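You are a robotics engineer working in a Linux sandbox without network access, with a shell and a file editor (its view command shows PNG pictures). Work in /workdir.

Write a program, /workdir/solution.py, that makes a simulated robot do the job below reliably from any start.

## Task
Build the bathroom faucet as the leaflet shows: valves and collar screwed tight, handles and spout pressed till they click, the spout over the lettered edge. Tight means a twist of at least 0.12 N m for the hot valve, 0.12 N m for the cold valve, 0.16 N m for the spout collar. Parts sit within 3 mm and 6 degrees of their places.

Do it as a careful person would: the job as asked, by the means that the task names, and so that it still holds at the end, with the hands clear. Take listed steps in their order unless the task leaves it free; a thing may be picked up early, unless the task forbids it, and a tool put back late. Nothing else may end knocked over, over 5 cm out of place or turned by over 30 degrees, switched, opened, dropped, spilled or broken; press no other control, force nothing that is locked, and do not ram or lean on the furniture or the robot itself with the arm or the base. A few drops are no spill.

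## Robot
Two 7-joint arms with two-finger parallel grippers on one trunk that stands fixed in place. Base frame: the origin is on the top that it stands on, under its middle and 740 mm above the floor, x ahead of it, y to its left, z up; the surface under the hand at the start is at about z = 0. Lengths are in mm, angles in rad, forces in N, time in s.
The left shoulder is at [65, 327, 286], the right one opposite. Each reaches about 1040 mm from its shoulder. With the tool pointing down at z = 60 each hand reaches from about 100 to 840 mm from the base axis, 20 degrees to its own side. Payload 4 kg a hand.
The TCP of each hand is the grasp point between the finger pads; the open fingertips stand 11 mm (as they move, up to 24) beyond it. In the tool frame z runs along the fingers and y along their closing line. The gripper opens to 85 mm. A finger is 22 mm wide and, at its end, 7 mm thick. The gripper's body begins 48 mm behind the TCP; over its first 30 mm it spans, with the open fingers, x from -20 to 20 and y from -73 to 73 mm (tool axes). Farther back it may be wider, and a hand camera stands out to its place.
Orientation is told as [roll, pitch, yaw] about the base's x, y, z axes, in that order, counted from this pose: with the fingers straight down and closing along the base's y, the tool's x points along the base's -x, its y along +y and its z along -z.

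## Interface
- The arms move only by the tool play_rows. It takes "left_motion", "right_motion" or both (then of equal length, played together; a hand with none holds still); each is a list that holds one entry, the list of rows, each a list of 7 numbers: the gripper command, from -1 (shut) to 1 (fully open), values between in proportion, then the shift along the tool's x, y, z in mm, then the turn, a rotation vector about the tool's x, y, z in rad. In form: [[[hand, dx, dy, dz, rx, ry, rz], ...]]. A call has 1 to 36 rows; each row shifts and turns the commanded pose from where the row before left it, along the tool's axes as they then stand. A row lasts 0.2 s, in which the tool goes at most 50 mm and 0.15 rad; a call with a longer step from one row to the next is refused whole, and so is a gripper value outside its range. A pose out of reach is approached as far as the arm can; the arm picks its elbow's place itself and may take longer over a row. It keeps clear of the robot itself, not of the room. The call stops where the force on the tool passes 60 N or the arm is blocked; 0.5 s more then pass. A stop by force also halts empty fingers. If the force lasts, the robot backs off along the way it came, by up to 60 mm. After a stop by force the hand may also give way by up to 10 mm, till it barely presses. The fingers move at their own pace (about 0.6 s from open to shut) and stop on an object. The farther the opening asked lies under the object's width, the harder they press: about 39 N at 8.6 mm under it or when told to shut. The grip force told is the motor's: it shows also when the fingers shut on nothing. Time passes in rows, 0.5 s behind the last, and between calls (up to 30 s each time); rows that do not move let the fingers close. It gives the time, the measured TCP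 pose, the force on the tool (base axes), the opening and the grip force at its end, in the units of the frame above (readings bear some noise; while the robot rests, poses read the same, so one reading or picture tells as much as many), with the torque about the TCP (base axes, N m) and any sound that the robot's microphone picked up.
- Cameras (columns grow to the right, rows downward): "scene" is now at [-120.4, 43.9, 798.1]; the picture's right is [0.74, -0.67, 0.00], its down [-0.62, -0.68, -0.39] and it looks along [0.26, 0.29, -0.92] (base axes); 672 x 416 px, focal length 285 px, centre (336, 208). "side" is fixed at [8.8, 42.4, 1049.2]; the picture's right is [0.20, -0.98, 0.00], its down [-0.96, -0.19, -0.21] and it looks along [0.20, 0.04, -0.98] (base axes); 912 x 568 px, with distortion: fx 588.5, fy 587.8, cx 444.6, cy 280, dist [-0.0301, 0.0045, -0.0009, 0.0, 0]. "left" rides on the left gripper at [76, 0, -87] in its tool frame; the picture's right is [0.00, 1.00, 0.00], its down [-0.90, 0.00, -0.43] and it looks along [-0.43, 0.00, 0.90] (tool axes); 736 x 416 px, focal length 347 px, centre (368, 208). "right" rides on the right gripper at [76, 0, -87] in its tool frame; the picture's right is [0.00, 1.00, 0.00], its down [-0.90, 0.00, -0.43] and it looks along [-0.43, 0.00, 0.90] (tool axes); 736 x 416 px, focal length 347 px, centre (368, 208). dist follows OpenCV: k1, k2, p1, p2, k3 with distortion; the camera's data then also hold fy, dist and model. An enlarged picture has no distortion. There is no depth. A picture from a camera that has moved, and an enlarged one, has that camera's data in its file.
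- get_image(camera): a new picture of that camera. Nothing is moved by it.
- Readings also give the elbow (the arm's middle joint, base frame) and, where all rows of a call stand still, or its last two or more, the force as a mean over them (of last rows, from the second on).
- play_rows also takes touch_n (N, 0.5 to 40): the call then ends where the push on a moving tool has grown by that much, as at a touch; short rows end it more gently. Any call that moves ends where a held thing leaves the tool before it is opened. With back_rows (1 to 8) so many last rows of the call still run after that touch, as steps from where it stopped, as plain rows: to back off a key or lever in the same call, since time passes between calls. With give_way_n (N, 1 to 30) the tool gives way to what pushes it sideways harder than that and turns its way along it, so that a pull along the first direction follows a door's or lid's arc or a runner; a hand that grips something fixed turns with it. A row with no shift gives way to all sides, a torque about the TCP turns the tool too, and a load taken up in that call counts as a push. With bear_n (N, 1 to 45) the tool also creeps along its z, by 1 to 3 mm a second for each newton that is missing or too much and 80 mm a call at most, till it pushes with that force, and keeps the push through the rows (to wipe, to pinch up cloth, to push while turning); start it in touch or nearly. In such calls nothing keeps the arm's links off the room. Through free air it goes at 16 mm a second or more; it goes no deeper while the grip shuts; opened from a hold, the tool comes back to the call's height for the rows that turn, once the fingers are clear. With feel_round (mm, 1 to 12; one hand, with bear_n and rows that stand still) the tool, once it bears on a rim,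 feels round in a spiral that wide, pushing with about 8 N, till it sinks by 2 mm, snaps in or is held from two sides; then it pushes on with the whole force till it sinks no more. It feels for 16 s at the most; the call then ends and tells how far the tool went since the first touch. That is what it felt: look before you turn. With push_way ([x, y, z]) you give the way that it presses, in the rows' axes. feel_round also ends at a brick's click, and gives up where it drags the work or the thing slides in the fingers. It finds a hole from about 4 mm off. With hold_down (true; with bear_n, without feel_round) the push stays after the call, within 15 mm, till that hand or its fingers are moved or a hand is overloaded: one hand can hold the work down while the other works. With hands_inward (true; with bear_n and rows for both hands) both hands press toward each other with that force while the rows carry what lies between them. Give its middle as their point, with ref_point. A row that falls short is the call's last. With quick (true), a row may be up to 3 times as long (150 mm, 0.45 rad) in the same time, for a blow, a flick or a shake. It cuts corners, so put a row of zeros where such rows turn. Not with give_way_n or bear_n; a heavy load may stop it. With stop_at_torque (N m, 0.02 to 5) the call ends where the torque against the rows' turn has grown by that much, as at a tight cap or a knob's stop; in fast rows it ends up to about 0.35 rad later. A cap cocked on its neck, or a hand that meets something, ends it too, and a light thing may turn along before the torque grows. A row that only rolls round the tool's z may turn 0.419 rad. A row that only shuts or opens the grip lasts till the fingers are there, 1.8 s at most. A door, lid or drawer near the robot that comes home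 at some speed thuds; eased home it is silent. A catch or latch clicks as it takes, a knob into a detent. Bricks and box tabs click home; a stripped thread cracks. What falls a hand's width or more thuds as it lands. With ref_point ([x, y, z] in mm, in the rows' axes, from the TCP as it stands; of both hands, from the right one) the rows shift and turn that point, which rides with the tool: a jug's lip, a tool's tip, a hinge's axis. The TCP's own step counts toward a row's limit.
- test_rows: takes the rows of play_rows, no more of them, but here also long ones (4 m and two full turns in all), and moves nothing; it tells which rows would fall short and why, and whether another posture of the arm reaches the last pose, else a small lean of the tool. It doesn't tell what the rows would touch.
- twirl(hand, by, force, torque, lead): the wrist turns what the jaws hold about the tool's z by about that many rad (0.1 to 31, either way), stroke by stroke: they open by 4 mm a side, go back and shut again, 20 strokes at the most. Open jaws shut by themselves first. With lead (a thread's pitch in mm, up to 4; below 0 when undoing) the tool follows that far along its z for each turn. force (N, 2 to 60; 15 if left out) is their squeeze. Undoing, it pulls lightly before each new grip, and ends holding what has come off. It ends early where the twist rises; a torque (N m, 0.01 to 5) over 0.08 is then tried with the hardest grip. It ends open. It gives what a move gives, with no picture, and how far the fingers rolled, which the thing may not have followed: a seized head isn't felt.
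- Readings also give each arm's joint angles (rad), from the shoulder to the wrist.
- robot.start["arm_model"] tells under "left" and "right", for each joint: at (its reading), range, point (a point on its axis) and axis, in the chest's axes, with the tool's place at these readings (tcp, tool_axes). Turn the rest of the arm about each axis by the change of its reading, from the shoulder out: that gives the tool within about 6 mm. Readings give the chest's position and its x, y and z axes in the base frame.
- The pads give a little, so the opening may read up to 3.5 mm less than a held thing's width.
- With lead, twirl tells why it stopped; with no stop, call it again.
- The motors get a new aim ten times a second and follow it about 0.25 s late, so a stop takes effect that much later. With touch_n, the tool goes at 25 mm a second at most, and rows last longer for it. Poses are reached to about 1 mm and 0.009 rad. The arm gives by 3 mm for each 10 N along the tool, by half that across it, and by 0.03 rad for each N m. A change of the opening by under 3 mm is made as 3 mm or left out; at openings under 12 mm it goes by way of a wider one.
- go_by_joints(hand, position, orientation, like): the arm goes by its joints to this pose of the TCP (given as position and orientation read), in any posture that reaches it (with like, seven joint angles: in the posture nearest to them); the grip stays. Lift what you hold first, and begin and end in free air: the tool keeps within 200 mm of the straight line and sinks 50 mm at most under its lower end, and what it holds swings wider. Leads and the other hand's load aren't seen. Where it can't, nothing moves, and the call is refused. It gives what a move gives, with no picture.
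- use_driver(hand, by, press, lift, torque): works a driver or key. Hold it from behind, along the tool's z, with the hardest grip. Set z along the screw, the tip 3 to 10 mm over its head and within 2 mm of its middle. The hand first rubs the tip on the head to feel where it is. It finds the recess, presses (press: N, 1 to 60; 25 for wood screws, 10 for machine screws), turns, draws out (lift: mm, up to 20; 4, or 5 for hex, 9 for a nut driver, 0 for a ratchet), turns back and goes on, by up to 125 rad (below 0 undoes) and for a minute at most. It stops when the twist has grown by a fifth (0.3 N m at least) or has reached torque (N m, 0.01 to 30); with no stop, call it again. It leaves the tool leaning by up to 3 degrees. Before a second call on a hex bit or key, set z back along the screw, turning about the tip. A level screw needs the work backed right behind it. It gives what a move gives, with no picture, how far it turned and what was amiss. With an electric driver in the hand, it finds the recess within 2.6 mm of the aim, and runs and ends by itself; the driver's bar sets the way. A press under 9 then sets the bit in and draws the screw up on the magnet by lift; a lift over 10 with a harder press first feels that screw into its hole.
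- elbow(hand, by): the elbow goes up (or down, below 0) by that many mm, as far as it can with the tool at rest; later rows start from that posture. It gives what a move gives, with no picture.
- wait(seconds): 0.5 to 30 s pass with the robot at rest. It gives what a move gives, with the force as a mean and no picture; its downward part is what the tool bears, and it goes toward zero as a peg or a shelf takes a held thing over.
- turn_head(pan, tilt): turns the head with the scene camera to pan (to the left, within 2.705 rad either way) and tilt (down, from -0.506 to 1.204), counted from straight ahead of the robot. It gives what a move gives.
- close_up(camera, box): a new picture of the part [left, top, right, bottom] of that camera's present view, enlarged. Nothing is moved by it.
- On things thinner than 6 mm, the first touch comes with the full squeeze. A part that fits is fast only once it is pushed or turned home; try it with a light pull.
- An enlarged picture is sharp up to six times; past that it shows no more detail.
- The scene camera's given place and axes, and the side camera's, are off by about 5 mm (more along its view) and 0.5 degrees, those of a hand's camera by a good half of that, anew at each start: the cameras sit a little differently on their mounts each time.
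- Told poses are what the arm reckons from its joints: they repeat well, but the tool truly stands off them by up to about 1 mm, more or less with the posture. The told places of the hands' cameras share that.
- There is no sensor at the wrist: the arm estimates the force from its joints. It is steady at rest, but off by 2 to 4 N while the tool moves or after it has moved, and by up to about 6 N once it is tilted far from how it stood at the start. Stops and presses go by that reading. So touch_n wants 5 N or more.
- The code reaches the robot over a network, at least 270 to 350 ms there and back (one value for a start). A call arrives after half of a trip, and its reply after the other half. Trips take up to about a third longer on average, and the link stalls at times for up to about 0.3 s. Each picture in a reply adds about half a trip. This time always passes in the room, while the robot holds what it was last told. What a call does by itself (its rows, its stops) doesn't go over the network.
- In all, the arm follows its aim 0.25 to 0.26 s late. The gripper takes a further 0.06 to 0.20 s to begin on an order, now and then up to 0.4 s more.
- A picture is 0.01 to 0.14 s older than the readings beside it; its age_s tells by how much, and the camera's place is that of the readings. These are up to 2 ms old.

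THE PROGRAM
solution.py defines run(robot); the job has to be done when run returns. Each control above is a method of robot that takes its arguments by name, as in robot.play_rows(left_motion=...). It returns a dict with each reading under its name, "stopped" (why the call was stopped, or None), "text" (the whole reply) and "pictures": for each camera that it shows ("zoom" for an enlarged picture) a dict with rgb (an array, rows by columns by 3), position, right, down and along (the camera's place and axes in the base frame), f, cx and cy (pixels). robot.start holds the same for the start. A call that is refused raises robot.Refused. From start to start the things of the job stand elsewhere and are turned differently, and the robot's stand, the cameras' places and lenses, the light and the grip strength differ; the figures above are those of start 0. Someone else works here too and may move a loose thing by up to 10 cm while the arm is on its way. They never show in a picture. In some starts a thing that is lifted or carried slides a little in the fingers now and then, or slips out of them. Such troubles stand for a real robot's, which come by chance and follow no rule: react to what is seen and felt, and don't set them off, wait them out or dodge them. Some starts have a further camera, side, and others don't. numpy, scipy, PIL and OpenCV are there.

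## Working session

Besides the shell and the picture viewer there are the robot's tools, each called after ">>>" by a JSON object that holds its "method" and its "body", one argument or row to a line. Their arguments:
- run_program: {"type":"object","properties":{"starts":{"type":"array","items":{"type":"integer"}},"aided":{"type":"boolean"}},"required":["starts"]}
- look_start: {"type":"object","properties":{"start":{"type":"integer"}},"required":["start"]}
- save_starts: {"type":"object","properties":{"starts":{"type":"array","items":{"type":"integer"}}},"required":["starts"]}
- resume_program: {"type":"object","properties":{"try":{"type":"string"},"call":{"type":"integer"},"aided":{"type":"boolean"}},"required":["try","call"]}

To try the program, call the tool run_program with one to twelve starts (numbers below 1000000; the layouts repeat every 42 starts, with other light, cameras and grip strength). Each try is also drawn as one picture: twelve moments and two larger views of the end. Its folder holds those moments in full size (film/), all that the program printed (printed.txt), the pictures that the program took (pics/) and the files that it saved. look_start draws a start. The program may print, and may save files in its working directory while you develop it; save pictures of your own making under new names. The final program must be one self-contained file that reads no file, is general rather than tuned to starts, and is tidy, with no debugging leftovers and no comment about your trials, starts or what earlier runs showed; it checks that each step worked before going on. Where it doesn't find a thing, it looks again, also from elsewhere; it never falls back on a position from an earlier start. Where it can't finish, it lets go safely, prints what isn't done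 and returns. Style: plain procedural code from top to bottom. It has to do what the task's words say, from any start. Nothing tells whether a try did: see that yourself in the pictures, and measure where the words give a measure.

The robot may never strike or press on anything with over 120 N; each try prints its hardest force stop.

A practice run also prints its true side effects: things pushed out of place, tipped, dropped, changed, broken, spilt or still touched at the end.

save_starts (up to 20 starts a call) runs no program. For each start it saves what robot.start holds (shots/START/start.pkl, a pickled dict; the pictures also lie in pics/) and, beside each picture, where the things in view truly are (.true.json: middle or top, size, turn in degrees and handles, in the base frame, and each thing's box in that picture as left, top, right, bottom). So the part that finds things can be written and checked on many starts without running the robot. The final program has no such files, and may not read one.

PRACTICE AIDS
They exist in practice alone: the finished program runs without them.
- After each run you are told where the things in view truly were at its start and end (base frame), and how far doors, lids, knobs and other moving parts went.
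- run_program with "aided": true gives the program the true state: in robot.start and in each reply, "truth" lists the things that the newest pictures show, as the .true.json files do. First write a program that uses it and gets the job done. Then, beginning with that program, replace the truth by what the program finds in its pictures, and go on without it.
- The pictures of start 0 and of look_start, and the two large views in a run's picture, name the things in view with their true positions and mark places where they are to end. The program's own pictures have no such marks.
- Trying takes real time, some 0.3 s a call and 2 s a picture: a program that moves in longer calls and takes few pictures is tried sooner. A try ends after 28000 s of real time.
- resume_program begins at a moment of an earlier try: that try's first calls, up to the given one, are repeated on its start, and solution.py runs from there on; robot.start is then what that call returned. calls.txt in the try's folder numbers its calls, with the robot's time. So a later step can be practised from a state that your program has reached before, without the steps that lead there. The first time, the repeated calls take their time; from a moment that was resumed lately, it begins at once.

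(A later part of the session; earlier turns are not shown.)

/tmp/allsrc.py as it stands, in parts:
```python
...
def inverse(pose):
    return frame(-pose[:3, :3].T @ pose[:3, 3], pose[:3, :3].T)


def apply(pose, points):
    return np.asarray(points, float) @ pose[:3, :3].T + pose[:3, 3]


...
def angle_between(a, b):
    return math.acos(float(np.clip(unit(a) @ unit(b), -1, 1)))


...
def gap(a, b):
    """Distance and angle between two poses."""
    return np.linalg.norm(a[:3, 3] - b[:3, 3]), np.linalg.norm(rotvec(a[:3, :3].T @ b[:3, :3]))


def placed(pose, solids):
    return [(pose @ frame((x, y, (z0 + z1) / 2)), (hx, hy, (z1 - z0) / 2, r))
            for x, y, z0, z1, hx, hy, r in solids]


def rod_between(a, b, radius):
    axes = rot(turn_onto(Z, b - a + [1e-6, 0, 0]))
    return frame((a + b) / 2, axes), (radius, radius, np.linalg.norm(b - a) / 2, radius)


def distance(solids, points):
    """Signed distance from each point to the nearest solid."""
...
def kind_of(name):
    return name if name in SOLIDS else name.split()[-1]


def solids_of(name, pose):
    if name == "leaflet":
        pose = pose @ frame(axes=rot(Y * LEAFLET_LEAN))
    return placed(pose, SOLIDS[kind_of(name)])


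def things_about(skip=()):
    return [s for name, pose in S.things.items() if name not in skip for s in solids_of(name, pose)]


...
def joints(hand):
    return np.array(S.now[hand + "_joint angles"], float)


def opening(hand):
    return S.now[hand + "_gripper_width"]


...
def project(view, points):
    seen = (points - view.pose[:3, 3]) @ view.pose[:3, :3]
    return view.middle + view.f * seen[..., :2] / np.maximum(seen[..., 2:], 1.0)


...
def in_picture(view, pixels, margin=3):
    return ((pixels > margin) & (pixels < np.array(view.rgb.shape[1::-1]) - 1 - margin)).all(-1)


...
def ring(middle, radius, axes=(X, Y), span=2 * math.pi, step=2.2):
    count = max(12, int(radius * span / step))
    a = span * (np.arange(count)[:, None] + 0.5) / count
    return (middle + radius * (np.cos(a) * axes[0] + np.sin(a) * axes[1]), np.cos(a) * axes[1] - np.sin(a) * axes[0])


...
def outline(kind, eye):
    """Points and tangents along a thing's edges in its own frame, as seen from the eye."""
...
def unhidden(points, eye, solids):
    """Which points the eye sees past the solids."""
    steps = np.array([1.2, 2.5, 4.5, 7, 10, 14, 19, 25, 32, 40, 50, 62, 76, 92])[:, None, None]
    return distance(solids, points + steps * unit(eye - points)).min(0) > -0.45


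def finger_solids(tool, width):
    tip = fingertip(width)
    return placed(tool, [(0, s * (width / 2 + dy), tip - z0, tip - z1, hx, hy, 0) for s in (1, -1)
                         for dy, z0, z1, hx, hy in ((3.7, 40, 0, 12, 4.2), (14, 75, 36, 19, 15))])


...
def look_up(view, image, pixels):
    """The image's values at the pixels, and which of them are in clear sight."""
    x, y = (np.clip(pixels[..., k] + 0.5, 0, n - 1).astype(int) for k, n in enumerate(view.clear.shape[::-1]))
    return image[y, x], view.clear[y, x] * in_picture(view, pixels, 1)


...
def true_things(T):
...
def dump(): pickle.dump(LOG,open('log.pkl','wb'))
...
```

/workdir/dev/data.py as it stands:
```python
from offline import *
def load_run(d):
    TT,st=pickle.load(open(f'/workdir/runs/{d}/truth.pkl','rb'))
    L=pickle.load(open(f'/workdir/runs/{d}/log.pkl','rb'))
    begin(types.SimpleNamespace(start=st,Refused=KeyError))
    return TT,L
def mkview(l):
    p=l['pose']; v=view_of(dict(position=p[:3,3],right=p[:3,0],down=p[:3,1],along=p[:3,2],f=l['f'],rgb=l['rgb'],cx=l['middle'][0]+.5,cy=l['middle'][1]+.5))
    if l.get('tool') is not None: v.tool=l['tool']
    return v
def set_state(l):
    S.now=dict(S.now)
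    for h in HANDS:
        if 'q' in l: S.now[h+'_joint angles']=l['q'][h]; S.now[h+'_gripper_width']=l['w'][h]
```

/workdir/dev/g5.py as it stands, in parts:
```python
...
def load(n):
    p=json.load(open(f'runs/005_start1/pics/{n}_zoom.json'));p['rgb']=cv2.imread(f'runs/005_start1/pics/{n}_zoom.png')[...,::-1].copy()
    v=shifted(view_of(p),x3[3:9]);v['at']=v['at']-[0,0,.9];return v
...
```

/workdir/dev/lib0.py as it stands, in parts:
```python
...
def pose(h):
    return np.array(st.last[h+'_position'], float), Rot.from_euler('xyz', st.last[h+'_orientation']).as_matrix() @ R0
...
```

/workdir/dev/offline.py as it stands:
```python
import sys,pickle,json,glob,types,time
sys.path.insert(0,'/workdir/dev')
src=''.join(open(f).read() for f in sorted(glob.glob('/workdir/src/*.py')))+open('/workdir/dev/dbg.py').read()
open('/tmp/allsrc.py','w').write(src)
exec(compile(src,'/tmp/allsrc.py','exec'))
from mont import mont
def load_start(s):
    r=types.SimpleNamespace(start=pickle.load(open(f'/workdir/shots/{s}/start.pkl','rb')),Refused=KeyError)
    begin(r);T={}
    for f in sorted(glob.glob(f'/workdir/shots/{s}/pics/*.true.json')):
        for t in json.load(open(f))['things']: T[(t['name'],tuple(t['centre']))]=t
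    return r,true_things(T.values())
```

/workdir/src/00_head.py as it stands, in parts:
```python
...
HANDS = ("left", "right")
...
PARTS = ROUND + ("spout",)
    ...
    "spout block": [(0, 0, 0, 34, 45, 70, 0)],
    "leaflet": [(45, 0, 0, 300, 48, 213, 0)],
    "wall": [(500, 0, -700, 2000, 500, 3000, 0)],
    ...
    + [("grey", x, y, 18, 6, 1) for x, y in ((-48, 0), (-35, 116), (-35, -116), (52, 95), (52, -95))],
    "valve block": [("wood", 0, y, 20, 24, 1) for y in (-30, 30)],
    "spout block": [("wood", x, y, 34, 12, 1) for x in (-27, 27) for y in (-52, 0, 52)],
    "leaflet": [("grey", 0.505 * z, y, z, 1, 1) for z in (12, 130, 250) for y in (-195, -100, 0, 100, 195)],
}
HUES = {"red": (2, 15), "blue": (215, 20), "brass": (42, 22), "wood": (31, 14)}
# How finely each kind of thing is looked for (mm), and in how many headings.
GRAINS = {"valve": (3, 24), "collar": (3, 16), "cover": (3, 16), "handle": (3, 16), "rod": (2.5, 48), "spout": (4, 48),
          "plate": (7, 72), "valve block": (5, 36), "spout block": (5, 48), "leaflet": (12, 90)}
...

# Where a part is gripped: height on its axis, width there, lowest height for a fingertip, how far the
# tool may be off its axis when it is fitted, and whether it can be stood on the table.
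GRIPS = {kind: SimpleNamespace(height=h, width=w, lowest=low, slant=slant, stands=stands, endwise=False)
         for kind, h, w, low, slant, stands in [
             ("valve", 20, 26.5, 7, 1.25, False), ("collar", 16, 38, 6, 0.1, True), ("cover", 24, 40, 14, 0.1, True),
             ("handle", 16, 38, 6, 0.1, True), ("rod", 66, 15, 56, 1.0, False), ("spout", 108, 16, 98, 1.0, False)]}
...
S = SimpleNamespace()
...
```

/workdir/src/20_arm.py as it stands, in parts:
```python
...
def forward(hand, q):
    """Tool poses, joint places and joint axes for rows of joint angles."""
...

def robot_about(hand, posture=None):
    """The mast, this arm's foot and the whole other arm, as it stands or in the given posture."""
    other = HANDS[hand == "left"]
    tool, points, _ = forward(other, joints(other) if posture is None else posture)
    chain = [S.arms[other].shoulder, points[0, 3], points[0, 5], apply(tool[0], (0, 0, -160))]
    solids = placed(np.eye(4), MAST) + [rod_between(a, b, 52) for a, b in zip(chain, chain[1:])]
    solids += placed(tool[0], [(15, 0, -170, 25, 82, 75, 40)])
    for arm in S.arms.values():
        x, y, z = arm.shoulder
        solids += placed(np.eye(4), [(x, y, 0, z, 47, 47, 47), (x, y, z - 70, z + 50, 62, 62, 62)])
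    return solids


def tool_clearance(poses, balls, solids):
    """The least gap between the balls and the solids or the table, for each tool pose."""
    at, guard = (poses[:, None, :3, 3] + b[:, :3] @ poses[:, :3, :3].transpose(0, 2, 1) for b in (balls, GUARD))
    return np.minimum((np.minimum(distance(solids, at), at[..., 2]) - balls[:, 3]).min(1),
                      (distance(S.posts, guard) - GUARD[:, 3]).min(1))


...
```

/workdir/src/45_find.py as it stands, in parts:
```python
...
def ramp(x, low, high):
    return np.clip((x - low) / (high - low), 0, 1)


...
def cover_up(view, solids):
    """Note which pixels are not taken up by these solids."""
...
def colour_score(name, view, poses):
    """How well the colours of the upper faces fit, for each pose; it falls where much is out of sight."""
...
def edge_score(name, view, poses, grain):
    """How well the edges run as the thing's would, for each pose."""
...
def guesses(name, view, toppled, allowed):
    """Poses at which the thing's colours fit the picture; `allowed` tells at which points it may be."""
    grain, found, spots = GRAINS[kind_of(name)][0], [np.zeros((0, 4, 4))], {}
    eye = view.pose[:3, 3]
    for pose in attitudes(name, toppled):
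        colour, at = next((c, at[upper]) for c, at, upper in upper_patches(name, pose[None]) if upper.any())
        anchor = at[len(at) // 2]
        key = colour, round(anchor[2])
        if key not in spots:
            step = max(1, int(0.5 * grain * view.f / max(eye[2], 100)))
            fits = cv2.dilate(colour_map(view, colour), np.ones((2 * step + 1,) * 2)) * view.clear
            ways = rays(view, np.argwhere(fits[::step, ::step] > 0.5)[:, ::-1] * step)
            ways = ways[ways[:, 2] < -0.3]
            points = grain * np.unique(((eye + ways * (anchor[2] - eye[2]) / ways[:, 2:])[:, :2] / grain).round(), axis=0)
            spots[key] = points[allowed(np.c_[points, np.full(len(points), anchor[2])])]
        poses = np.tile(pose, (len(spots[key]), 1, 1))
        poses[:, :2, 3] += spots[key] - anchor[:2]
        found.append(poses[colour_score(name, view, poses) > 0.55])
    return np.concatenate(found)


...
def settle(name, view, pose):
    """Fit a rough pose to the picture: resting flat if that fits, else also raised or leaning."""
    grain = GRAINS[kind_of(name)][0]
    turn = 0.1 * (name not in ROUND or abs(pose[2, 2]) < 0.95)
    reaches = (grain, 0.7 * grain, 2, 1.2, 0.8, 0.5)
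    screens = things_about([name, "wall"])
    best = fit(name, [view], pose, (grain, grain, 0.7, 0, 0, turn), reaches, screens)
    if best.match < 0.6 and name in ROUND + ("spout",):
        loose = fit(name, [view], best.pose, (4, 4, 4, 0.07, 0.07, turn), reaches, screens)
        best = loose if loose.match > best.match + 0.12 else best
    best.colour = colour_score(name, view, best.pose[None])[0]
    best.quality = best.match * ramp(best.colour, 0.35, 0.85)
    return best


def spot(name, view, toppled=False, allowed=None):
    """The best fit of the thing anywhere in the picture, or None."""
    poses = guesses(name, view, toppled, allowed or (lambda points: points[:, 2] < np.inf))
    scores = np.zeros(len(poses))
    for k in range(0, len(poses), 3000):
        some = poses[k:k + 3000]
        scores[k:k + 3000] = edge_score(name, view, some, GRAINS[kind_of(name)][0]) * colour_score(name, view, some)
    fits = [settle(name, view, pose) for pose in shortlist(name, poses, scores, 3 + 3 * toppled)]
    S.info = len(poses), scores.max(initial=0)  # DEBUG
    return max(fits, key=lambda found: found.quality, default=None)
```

```bash
cd /workdir && python3 - <<'EOF'
p='src/00_head.py'; s=open(p).read()
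old=s[s.index('MAST = '):s.index('\n# Where a part is gripped')]
s=s.replace(old,'''MAST_FOOT = [(0, 0, 0, 45, 50, 50, 50), (0, 0, 45, 125, 40, 35, 20), (-15, 0, 92, 125, 85, 28, 10)]
HEAD = [(-60, 0, 680, 900, 150, 150, 140)]
''')
s=s.replace('''    "valve block": [("wood", 0, y, 20, 24, 1) for y in (-30, 30)],
    "spout block": [("wood", x, y, 34, 12, 1) for x in (-27, 27) for y in (-52, 0, 52)],
    "leaflet": [("grey", 0.505 * z, y, z, 1, 1) for z in (12, 130, 250) for y in (-195, -100, 0, 100, 195)],
''','''    "valve block": [("wood", 0, y, 20, 24, 1) for y in (-30, 30)],
    "spout block": [("wood", x, y, 34, 12, 1) for x in (-27, 27) for y in (-52, 0, 52)],
    "leaflet": [("grey", 0.505 * z, y, z, 1, 1) for z in (12, 130, 250) for y in (0, -195, -100, 100, 195)]
    + [("table", -30, y, 0, 10, 1) for y in (-170, -60, 60, 170)],
''')
s=s.replace('"leaflet": [(45, 0, 0, 300, 48, 213, 0)]','"leaflet": [(48, 0, 0, 297, 48, 210, 0)]')
open(p,'w').write(s)
p='src/20_arm.py'; s=open(p).read()
old=s[s.index('def robot_about'):s.index('def tool_clearance')]
s=s.replace(old,'''def arm_solids(hand, posture):
    tool, points, _ = forward(hand, posture)
    chain = [S.arms[hand].shoulder, points[0, 3], points[0, 5], apply(tool[0], (0, 0, -160))]
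    return [rod_between(a, b, 52) for a, b in zip(chain, chain[1:])] + placed(tool[0], [(15, 0, -170, 25, 82, 75, 40)])


def trunk_solids():
    solids = placed(np.eye(4), MAST_FOOT) + [rod_between(np.array([0, 0, 110]), np.array([-150, 0, 690]), 30)]
    for arm in S.arms.values():
        x, y, z = arm.shoulder
        solids += placed(np.eye(4), [(x, y, 0, z, 47, 47, 47), (x, y, z - 70, z + 50, 62, 62, 62)])
    return solids


def other(hand):
    return HANDS[hand == "left"]


def robot_about(hand, posture=None):
    """Trunk, head and the whole other arm, as it stands or in the given posture."""
    posture = joints(other(hand)) if posture is None else posture
    return trunk_solids() + placed(np.eye(4), HEAD) + arm_solids(other(hand), posture)


''')
open(p,'w').write(s)
p='src/45_find.py'; s=open(p).read()
s=s.replace('''        found.append(poses[colour_score(name, view, poses) > 0.55])
    return np.concatenate(found)
''','''        fits = colour_score(name, view, poses)
        found.append((poses[fits > 0.55], fits[fits > 0.55]))
    poses, fits = (np.concatenate(part) for part in zip(*found))
    best = np.argsort(-fits)[:12000]
    return poses[best], fits[best]
''')
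s=s.replace("GRAINS[kind_of(name)][0], [np.zeros((0, 4, 4))], {}","GRAINS[kind_of(name)][0], [], {}")
old=s[s.index('    poses = guesses(name'):s.index('    fits = [settle')]
s=s.replace(old,'''    poses, scores = guesses(name, view, toppled, allowed)
    for k in range(0, len(poses), 3000):
        scores[k:k + 3000] *= edge_score(name, view, poses[k:k + 3000], GRAINS[kind_of(name)][0])
''')
s=s.replace("def spot(name, view, toppled=False, allowed=None):","def spot(name, view, allowed, toppled=False):")
s=s.replace("    best.quality = best.match * ramp(best.colour, 0.35, 0.85)","    best.edge = edge_score(name, view, best.pose[None], 0.5 * grain)[0]\n    best.quality = (best.match + best.edge) / 2 * ramp(best.colour, 0.35, 0.85)")
open(p,'w').write(s)
EOF
cat > dev/c2.py <<'EOF'
from data import *
def prep(l,T):
    v=mkview(l); set_state(l)
    sol=trunk_solids()
    own=None
    if l.get('tool') is not None:
        own=min(HANDS,key=lambda h:np.linalg.norm(forward(h,joints(h))[0][0,:3,3]-v.tool[:3,3]))
    for h in HANDS: sol+=finger_solids(v.tool,opening(h)) if h==own else arm_solids(h,joints(h))
    return cover_up(v,sol+(solids_of('leaflet',T['leaflet']) if 'leaflet' in T else []))
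def mid(n,p): return apply(p,(0,0,GRIPS[kind_of(n)].height if kind_of(n) in GRIPS else 0))
def on_table(T):
    def f(p):
        q=apply(inverse(T['plate']),p); return (np.abs(q[:,0]-48)<415)&(np.abs(q[:,1])<690)
    return f
if __name__=='__main__':
  for d in sorted(glob.glob('/workdir/runs/016_*')):
    TT,L=load_run(d.split('/')[-1]); T=true_things(TT); S.things={}
    if 'plate' not in T: continue
    for l in L[:3]:
        v=prep(l,{}); o=f"{d[-7:]} {l['tag']:7s}"
        for n in ('plate','leaflet','spout block','valve block')[:1 if l['tag']=='plate0' else 4]:
            t=time.time(); f=spot(n,v,(lambda p:np.hypot(p[:,0]-300,p[:,1])<800) if n=='plate' else on_table(T))
            if f: o+=f" | {n[:3]} q{f.quality:.2f} m{f.match:.2f} c{f.colour:.2f} d{np.linalg.norm(f.pose[:3,3]-T[n][:3,3]):3.0f} a{np.degrees(gap(f.pose,T[n])[1]):3.0f} {time.time()-t:.0f}s"
            else: o+=f' | {n} none'
        print(o)
EOF
cd dev && python3 c2.py
```

```text
_start0 start   | pla q0.47 m0.33 c0.78 d 11 a  0 1s | lea q0.68 m0.64 c1.00 d 15 a  0 1s | spo q0.85 m0.95 c0.92 d 11 a180 0s | val q0.35 m0.50 c0.76 d504 a169 0s
_start0 plate0  | pla q0.72 m0.63 c0.96 d 10 a  0 0s
_start0 head    | pla q0.52 m0.29 c0.89 d  8 a  0 1s | lea q0.69 m0.61 c1.00 d 11 a  0 1s | spo q0.85 m0.93 c0.97 d  9 a  0 0s | val q0.47 m0.54 c0.92 d531 a 10 0s
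start10 start   | pla q0.51 m0.34 c0.81 d 14 a  0 1s | lea q0.50 m0.74 c0.89 d802 a 90 1s | spo q0.73 m0.82 c0.82 d 13 a179 0s | val q0.87 m0.86 c1.00 d 17 a  0 0s
start10 plate0  | pla q0.56 m0.32 c0.99 d 16 a  0 0s
start10 head    | pla q0.41 m0.30 c0.74 d 15 a  0 2s | lea q0.67 m0.45 c1.00 d 14 a  0 2s | spo q0.70 m0.82 c0.81 d 15 a  0 0s | val q0.85 m0.80 c1.00 d 18 a  0 0s
start12 start   | pla q0.47 m0.30 c0.81 d  4 a  1 0s | lea q0.58 m0.38 c0.96 d 19 a  1 1s | spo q0.59 m0.89 c0.73 d  3 a179 0s | val q0.42 m0.40 c0.92 d521 a172 0s
start12 plate0  | pla q0.70 m0.59 c0.96 d  4 a  1 0s
start12 head    | pla q0.55 m0.33 c0.88 d  7 a  1 2s | lea q0.70 m0.54 c0.96 d 22 a  0 1s | spo q0.58 m0.79 c0.76 d  5 a179 0s | val q0.58 m0.62 c0.92 d506 a172 0s
start18 start   | pla q0.41 m0.29 c0.74 d 10 a  1 1s | lea q0.67 m0.46 c1.00 d 12 a  2 1s | spo q0.90 m0.92 c0.89 d  8 a179 0s | val q0.58 m0.51 c0.92 d495 a 33 0s
start18 plate0  | pla q0.60 m0.40 c0.83 d 11 a  1 0s
start18 head    | pla q0.33 m0.22 c0.72 d 13 a  1 2s | lea q0.61 m0.33 c1.00 d 13 a  2 1s | spo q0.79 m0.79 c0.89 d  9 a  1 0s | val q0.49 m0.52 c0.97 d478 a 33 0s
start21 start   | pla q0.52 m0.37 c0.83 d  2 a  0 1s | lea q0.52 m0.40 c0.99 d 19 a  3 2s | spo q0.69 m0.70 c0.85 d  1 a  1 0s | val q0.53 m0.50 c0.94 d544 a153 0s
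start21 plate0  | pla q0.39 m0.20 c0.82 d  5 a  0 0s
start21 head    | pla q0.54 m0.32 c0.89 d  2 a  0 2s | lea q0.65 m0.58 c1.00 d 20 a  0 2s | spo q0.75 m0.79 c0.85 d  1 a180 0s | val q0.52 m0.50 c0.97 d544 a 27 0s
_start3 start   | pla q0.53 m0.33 c0.82 d  3 a  0 1s | lea q0.61 m0.55 c1.00 d  6 a  1 1s | spo q0.58 m0.67 c0.79 d  7 a180 0s | val q0.90 m0.90 c1.00 d  0 a180 0s
_start3 plate0  | pla q0.62 m0.37 c0.96 d  3 a  0 0s
start30 start   | pla q0.41 m0.28 c0.76 d 13 a  1 1s | lea q0.61 m0.39 c0.99 d 13 a  2 2s | spo q0.64 m0.80 c0.79 d 12 a  0 0s | val q0.82 m0.77 c1.00 d 18 a179 0s
start30 plate0  | pla q0.62 m0.44 c0.85 d 13 a  0 0s
start30 head    | pla q0.48 m0.31 c0.82 d 13 a  0 1s | lea q0.61 m0.37 c1.00 d 12 a  2 2s | spo q0.67 m0.84 c0.79 d 12 a  1 0s | val q0.82 m0.78 c1.00 d 16 a  0 0s
start33 start   | pla q0.32 m0.25 c0.71 d  7 a  2 1s | lea q0.73 m0.63 c1.00 d 12 a  1 1s | spo q0.75 m0.81 c0.94 d 10 a180 0s | val q0.94 m1.00 c1.00 d  8 a  0 0s
start33 plate0  | pla q0.70 m0.58 c0.93 d  9 a  0 0s
start33 head    | pla q0.54 m0.37 c0.83 d  9 a  0 1s | lea q0.62 m0.50 c1.00 d 12 a  0 2s | spo q0.75 m0.75 c0.94 d 10 a  0 0s | val q0.94 m1.00 c1.00 d  9 a  0 0s
start37 start   | pla q0.45 m0.35 c0.75 d  6 a  1 1s | lea q0.60 m0.62 c0.93 d  6 a  0 2s | spo q0.52 m0.73 c0.72 d  4 a  1 0s | val q0.93 m1.00 c1.00 d  6 a  1 0s
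start37 plate0  | pla q0.72 m0.62 c0.93 d  5 a  0 0s
start37 head    | pla q0.48 m0.30 c0.81 d  6 a  0 2s | lea q0.70 m0.64 c0.94 d  8 a  0 2s | spo q0.73 m0.92 c0.81 d  5 a  1 0s | val q0.95 m1.00 c0.99 d  7 a  0 0s
start41 start   | pla q0.32 m0.26 c0.70 d  2 a  1 1s | lea q0.57 m0.42 c1.00 d 18 a  1 2s | spo q0.70 m0.80 c0.95 d  2 a  1 0s | val q0.94 m1.00 c1.00 d  1 a179 0s
start41 plate0  | pla q0.69 m0.56 c0.84 d  2 a  0 0s
start41 head    | pla q0.37 m0.25 c0.75 d  1 a  1 1s | lea q0.57 m0.42 c1.00 d 17 a  1 2s | spo q0.74 m0.85 c0.97 d  2 a  1 1s | val q0.94 m1.00 c1.00 d  2 a  0 0s
_start5 start   | pla q0.51 m0.40 c0.78 d  3 a  1 1s | lea q0.60 m0.64 c0.92 d  8 a  1 2s | spo q0.86 m0.96 c0.97 d  1 a  1 0s | val q0.95 m1.00 c1.00 d  5 a  0 0s
_start5 plate0  | pla q0.70 m0.61 c0.93 d  3 a  0 0s
_start5 head    | pla q0.49 m0.42 c0.75 d  4 a  0 2s | lea q0.66 m0.57 c0.92 d  8 a  1 2s | spo q0.88 m0.96 c0.97 d  1 a  1 0s | val q0.95 m1.00 c1.00 d  5 a180 0s
_start7 start   | pla q0.40 m0.33 c0.72 d  5 a  0 0s | lea q0.34 m0.25 c0.95 d129 a  3 1s | spo q0.78 m0.82 c0.93 d  4 a179 0s | val q0.92 m0.94 c1.00 d  8 a  0 0s
_start7 plate0  | pla q0.70 m0.57 c0.96 d  5 a  1 0s
_start7 head    | pla q0.29 m0.24 c0.66 d 11 a  0 1s | lea q0.58 m0.51 c0.88 d 13 a  1 2s | spo q0.79 m0.82 c0.90 d  5 a  0 0s | val q0.72 m0.57 c1.00 d  9 a  0 0s
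```

```bash
cd /workdir && cat > dev/c3.py <<'EOF'
from c2 import *
import collections
def cover_poses(T): return [T[n] for n in T if 'cover' in n]
res=collections.defaultdict(list); tt=collections.defaultdict(list)
for d in sorted(glob.glob('/workdir/runs/016_*'))[int(sys.argv[1])::2]:
    TT,L=load_run(d.split('/')[-1]); T=true_things(TT)
    if 'plate' not in T or len(L)<5: continue
    for i,l in enumerate(L):
        if l['tag'] in('start','head','plate0'): continue
        v=prep(l,T); tab=on_table(T)
        for n in PARTS:
            if n not in T or n=='second cover': continue
            S.things={k:p for k,p in T.items() if k in('plate','leaflet','spout block','valve block','second cover')}
            if n in('rod','spout'): ok=lambda p: distance(solids_of('spout block',T['spout block']),p*(1,1,0))<70
            else: ok=lambda p: tab(p)&(distance(things_about(),p*(1,1,0)+(0,0,10))>-12)
            t=time.time(); f=spot(n,v,ok); tt[kind_of(n)].append(time.time()-t)
            m=mid(n,T[n]); u=project(v,m); vis=bool(in_picture(v,u,22)) and look_up(v,v.clear,u+ring((0,0,0),14)[0][:,:2])[1].all() and unhidden(m[None]+(0,0,12),v.pose[:3,3],[s for k in T if k!=n and k!='wall' for s in solids_of(k,T[k])])[0]
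            e=np.linalg.norm(mid(n,f.pose)-m) if f else 999; q=f.quality if f else 0
            a=np.degrees(angle_between(f.pose[:3,2],T[n][:3,2]) if n!='spout' else gap(f.pose,T[n])[1]) if f else 0
            good=e<24 and a<20
            res[kind_of(n),l['tag'][:4],'good' if good and vis else 'miss' if vis else 'part' if good else 'false'].append((round(q,2),d[-2:].strip('t'),i,round(e),round(a)))
pickle.dump((res,tt),open(f'/tmp/c3_{sys.argv[1]}.pkl','wb'))
EOF
cat > dev/c3s.py <<'EOF'
import pickle,collections,numpy as np
R=collections.defaultdict(list); T=collections.defaultdict(list)
for k in (0,1):
    r,t=pickle.load(open(f'/tmp/c3_{k}.pkl','rb'))
    for a in r: R[a]+=r[a]
    for a in t: T[a]+=t[a]
for k in sorted(R):
    a=sorted(R[k],reverse=k[2] in('false','miss'))
    if k[2]=='part': continue
    print(k,len(a),'med',a[len(a)//2][0],[(float(x[0]),)+x[1:] for x in a[:4]])
print({k:round(np.mean(v),2) for k,v in T.items()})
EOF
cd dev && export OMP_NUM_THREADS=1 OPENBLAS_NUM_THREADS=1 && (python3 c3.py 0 & python3 c3.py 1; wait) && python3 c3s.py
```

```text
('collar', 'hand', 'false') 29 med 0.1 [(0.32, '12', 11, 289, 0), (0.31, '21', 9, 330, 0), (0.27, '18', 11, 340, 0), (0.27, '10', 12, 295, 0)]
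('collar', 'hand', 'good') 21 med 0.59 [(0.46, '21', 11, 7, 0), (0.51, '30', 11, 5, 0), (0.52, '12', 9, 4, 0), (0.52, '21', 10, 1, 0)]
('collar', 'tile', 'false') 39 med 0 [(0.46, '33', 5, 305, 0), (0.4, '33', 4, 305, 0), (0.15, '30', 8, 782, 0), (0.14, '10', 8, 732, 0)]
('collar', 'tile', 'good') 14 med 0.59 [(0.5, '10', 4, 15, 0), (0.52, '10', 5, 15, 0), (0.54, '12', 7, 11, 0), (0.54, '21', 7, 2, 0)]
('cover', 'hand', 'false') 37 med 0.27 [(0.59, '18', 10, 389, 0), (0.54, '7', 12, 281, 4), (0.54, '30', 13, 409, 0), (0.53, '18', 9, 390, 0)]
('cover', 'hand', 'good') 14 med 0.48 [(0.37, '0', 13, 3, 0), (0.41, '33', 11, 2, 0), (0.41, '7', 11, 2, 0), (0.43, '21', 10, 6, 0)]
('cover', 'tile', 'false') 44 med 0.24 [(0.52, '30', 4, 419, 0), (0.51, '30', 5, 419, 0), (0.49, '5', 7, 298, 0), (0.49, '33', 4, 221, 0)]
('cover', 'tile', 'good') 17 med 0.45 [(0.41, '12', 8, 10, 0), (0.42, '12', 7, 10, 0), (0.42, '30', 8, 22, 0), (0.43, '33', 8, 8, 0)]
('cover', 'tile', 'miss') 3 med 0.51 [(0.52, '7', 7, 282, 5), (0.51, '10', 7, 177, 0), (0.49, '21', 8, 128, 0)]
('handle', 'hand', 'false') 68 med 0 [(0.25, '21', 10, 211, 0), (0.23, '18', 9, 256, 0), (0.21, '10', 13, 419, 0), (0.19, '12', 10, 195, 0)]
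('handle', 'hand', 'good') 33 med 0.72 [(0.6, '7', 13, 7, 0), (0.64, '12', 10, 3, 0), (0.65, '33', 12, 2, 0), (0.67, '12', 11, 3, 0)]
('handle', 'tile', 'false') 89 med 0.07 [(0.21, '0', 5, 426, 0), (0.19, '7', 8, 231, 0), (0.19, '7', 3, 160, 0), (0.16, '18', 8, 238, 0)]
('handle', 'tile', 'good') 36 med 0.71 [(0.64, '10', 3, 12, 0), (0.65, '33', 5, 9, 0), (0.65, '33', 7, 13, 0), (0.67, '33', 4, 9, 0)]
('rod', 'hand', 'false') 39 med 0 [(0.34, '21', 11, 59, 0), (0.33, '5', 11, 166, 0), (0.28, '7', 13, 94, 3), (0.28, '41', 10, 178, 0)]
('rod', 'hand', 'good') 6 med 0.42 [(0.36, '12', 12, 2, 0), (0.39, '0', 12, 2, 0), (0.4, '0', 13, 1, 0), (0.42, '21', 13, 3, 0)]
('rod', 'hand', 'miss') 7 med 0.28 [(0.51, '21', 12, 115, 3), (0.36, '10', 12, 98, 0), (0.32, '12', 11, 188, 0), (0.28, '5', 12, 93, 0)]
('rod', 'tile', 'false') 39 med 0 [(0.46, '7', 7, 75, 2), (0.3, '30', 7, 52, 0), (0.3, '21', 3, 179, 0), (0.29, '10', 4, 65, 0)]
('rod', 'tile', 'good') 4 med 0.51 [(0.42, '33', 3, 13, 0), (0.47, '33', 6, 12, 0), (0.51, '41', 6, 3, 0), (0.63, '30', 6, 11, 0)]
('rod', 'tile', 'miss') 21 med 0.32 [(0.44, '0', 6, 61, 3), (0.41, '7', 3, 75, 2), (0.4, '5', 6, 69, 0), (0.39, '5', 3, 73, 1)]
('spout', 'hand', 'false') 43 med 0 [(0.34, '12', 11, 100, 3), (0.26, '5', 11, 112, 8), (0.26, '12', 12, 3, 108), (0.23, '0', 13, 57, 124)]
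('spout', 'hand', 'good') 6 med 0.55 [(0.45, '18', 11, 5, 2), (0.5, '7', 12, 9, 4), (0.51, '10', 12, 4, 3), (0.55, '18', 13, 2, 1)]
('spout', 'hand', 'miss') 2 med 0.36 [(0.39, '33', 12, 27, 166), (0.36, '5', 12, 9, 97)]
('spout', 'tile', 'false') 34 med 0 [(0.38, '7', 4, 145, 163), (0.38, '7', 3, 145, 163), (0.29, '41', 4, 33, 120), (0.27, '41', 7, 31, 120)]
('spout', 'tile', 'good') 27 med 0.43 [(0.34, '33', 6, 16, 5), (0.36, '18', 4, 10, 4), (0.36, '37', 6, 5, 4), (0.37, '18', 3, 10, 4)]
('spout', 'tile', 'miss') 1 med 0.04 [(0.04, '33', 7, 51, 177)]
('valve', 'hand', 'false') 70 med 0 [(0.32, '37', 9, 12, 29), (0.24, '5', 9, 13, 28), (0.22, '33', 12, 123, 171), (0.22, '21', 12, 12, 25)]
('valve', 'hand', 'good') 27 med 0.44 [(0.29, '5', 12, 3, 12), (0.35, '10', 10, 8, 1), (0.36, '10', 9, 4, 14), (0.36, '30', 11, 4, 1)]
('valve', 'hand', 'miss') 5 med 0.26 [(0.31, '5', 11, 7, 26), (0.3, '7', 12, 6, 30), (0.26, '21', 9, 8, 21), (0.23, '10', 11, 8, 26)]
('valve', 'tile', 'false') 95 med 0 [(0.23, '33', 5, 12, 26), (0.22, '12', 5, 217, 152), (0.21, '41', 8, 265, 32), (0.18, '0', 4, 214, 113)]
('valve', 'tile', 'good') 25 med 0.43 [(0.25, '33', 4, 6, 3), (0.27, '41', 4, 5, 16), (0.27, '41', 7, 3, 3), (0.31, '7', 7, 8, 4)]
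('valve', 'tile', 'miss') 7 med 0.29 [(0.34, '21', 4, 6, 25), (0.33, '21', 7, 6, 25), (0.32, '21', 6, 6, 25), (0.29, '21', 3, 6, 25)]
{'valve': np.float64(0.15), 'collar': np.float64(0.1), 'cover': np.float64(0.2), 'handle': np.float64(0.06), 'rod': np.float64(0.08), 'spout': np.float64(0.21)}
```

```bash
cd /workdir && cat > dev/c4.py <<'EOF'
from c2 import *
def crop(v,n,pose,txt,R=None):
    m=mid(n,pose) if n!='spout' else apply(pose,(35,0,85)); u=project(v,m); R=R or {'spout':85,'rod':55}.get(n,38)
    r=R*v.f/((m-v.pose[:3,3])@v.pose[:3,2]); k=150/r
    A=np.array([[k,0,150-k*u[0]],[0,k,150-k*u[1]]]); im=cv2.warpAffine(v.rgb,A,(300,300),flags=cv2.INTER_CUBIC)
    P,_=outline(kind_of(n),apply(inverse(pose),v.pose[:3,3])); P=apply(pose,P); P=P[unhidden(P,v.pose[:3,3],solids_of(n,pose)+things_about([n,'wall']))]
    for w in (project(v,P)-u)*k+150: cv2.circle(im,(int(w[0]*16),int(w[1]*16)),12,(255,0,255),-1,cv2.LINE_AA,4)
    cv2.putText(im,txt,(2,12),0,.42,(255,255,0)); return im
def grid(ims,c=6,out='/workdir/view/a.png'):
    while len(ims)%c: ims.append(0*ims[0])
    cv2.imwrite(out,np.vstack([np.hstack(ims[k:k+c]) for k in range(0,len(ims),c)])[...,::-1])
if __name__=='__main__':
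  ims=[]
  for n,s,i in eval(sys.argv[1]):
    TT,L=load_run(f'016_start{s}'); T=true_things(TT); v=prep(L[i],T); tab=on_table(T)
    S.things={k:p for k,p in T.items() if k in('plate','leaflet','spout block','valve block','second cover')}
    if n in('rod','spout'): ok=lambda p: distance(solids_of('spout block',T['spout block']),p*(1,1,0))<70
    else: ok=lambda p: tab(p)&(distance(things_about(),p*(1,1,0)+(0,0,10))>-12)
    f=spot(n,v,ok)
    if f: ims.append(crop(v,n,f.pose,f'{n} {s}/{i} q{f.quality:.2f} m{f.match:.2f} e{f.edge:.2f} c{f.colour:.2f}'))
  grid(ims)
EOF
cd dev && python3 c4.py "[('collar',33,5),('collar',12,11),('collar',21,11),('first cover',18,10),('first cover',7,12),('first cover',30,4),('first cover',7,7),('first cover',10,7),('first cover',0,13),('first cover',12,8),('first cover',33,11),('rod',21,12),('rod',0,6),('rod',5,6),('rod',12,12),('rod',30,6),('spout',33,6),('spout',7,4),('spout',18,13),('cold valve',21,4),('cold valve',33,4),('hot valve',41,7),('hot valve',10,9),('hot valve',5,11)]"
```

```text
(no output)
```

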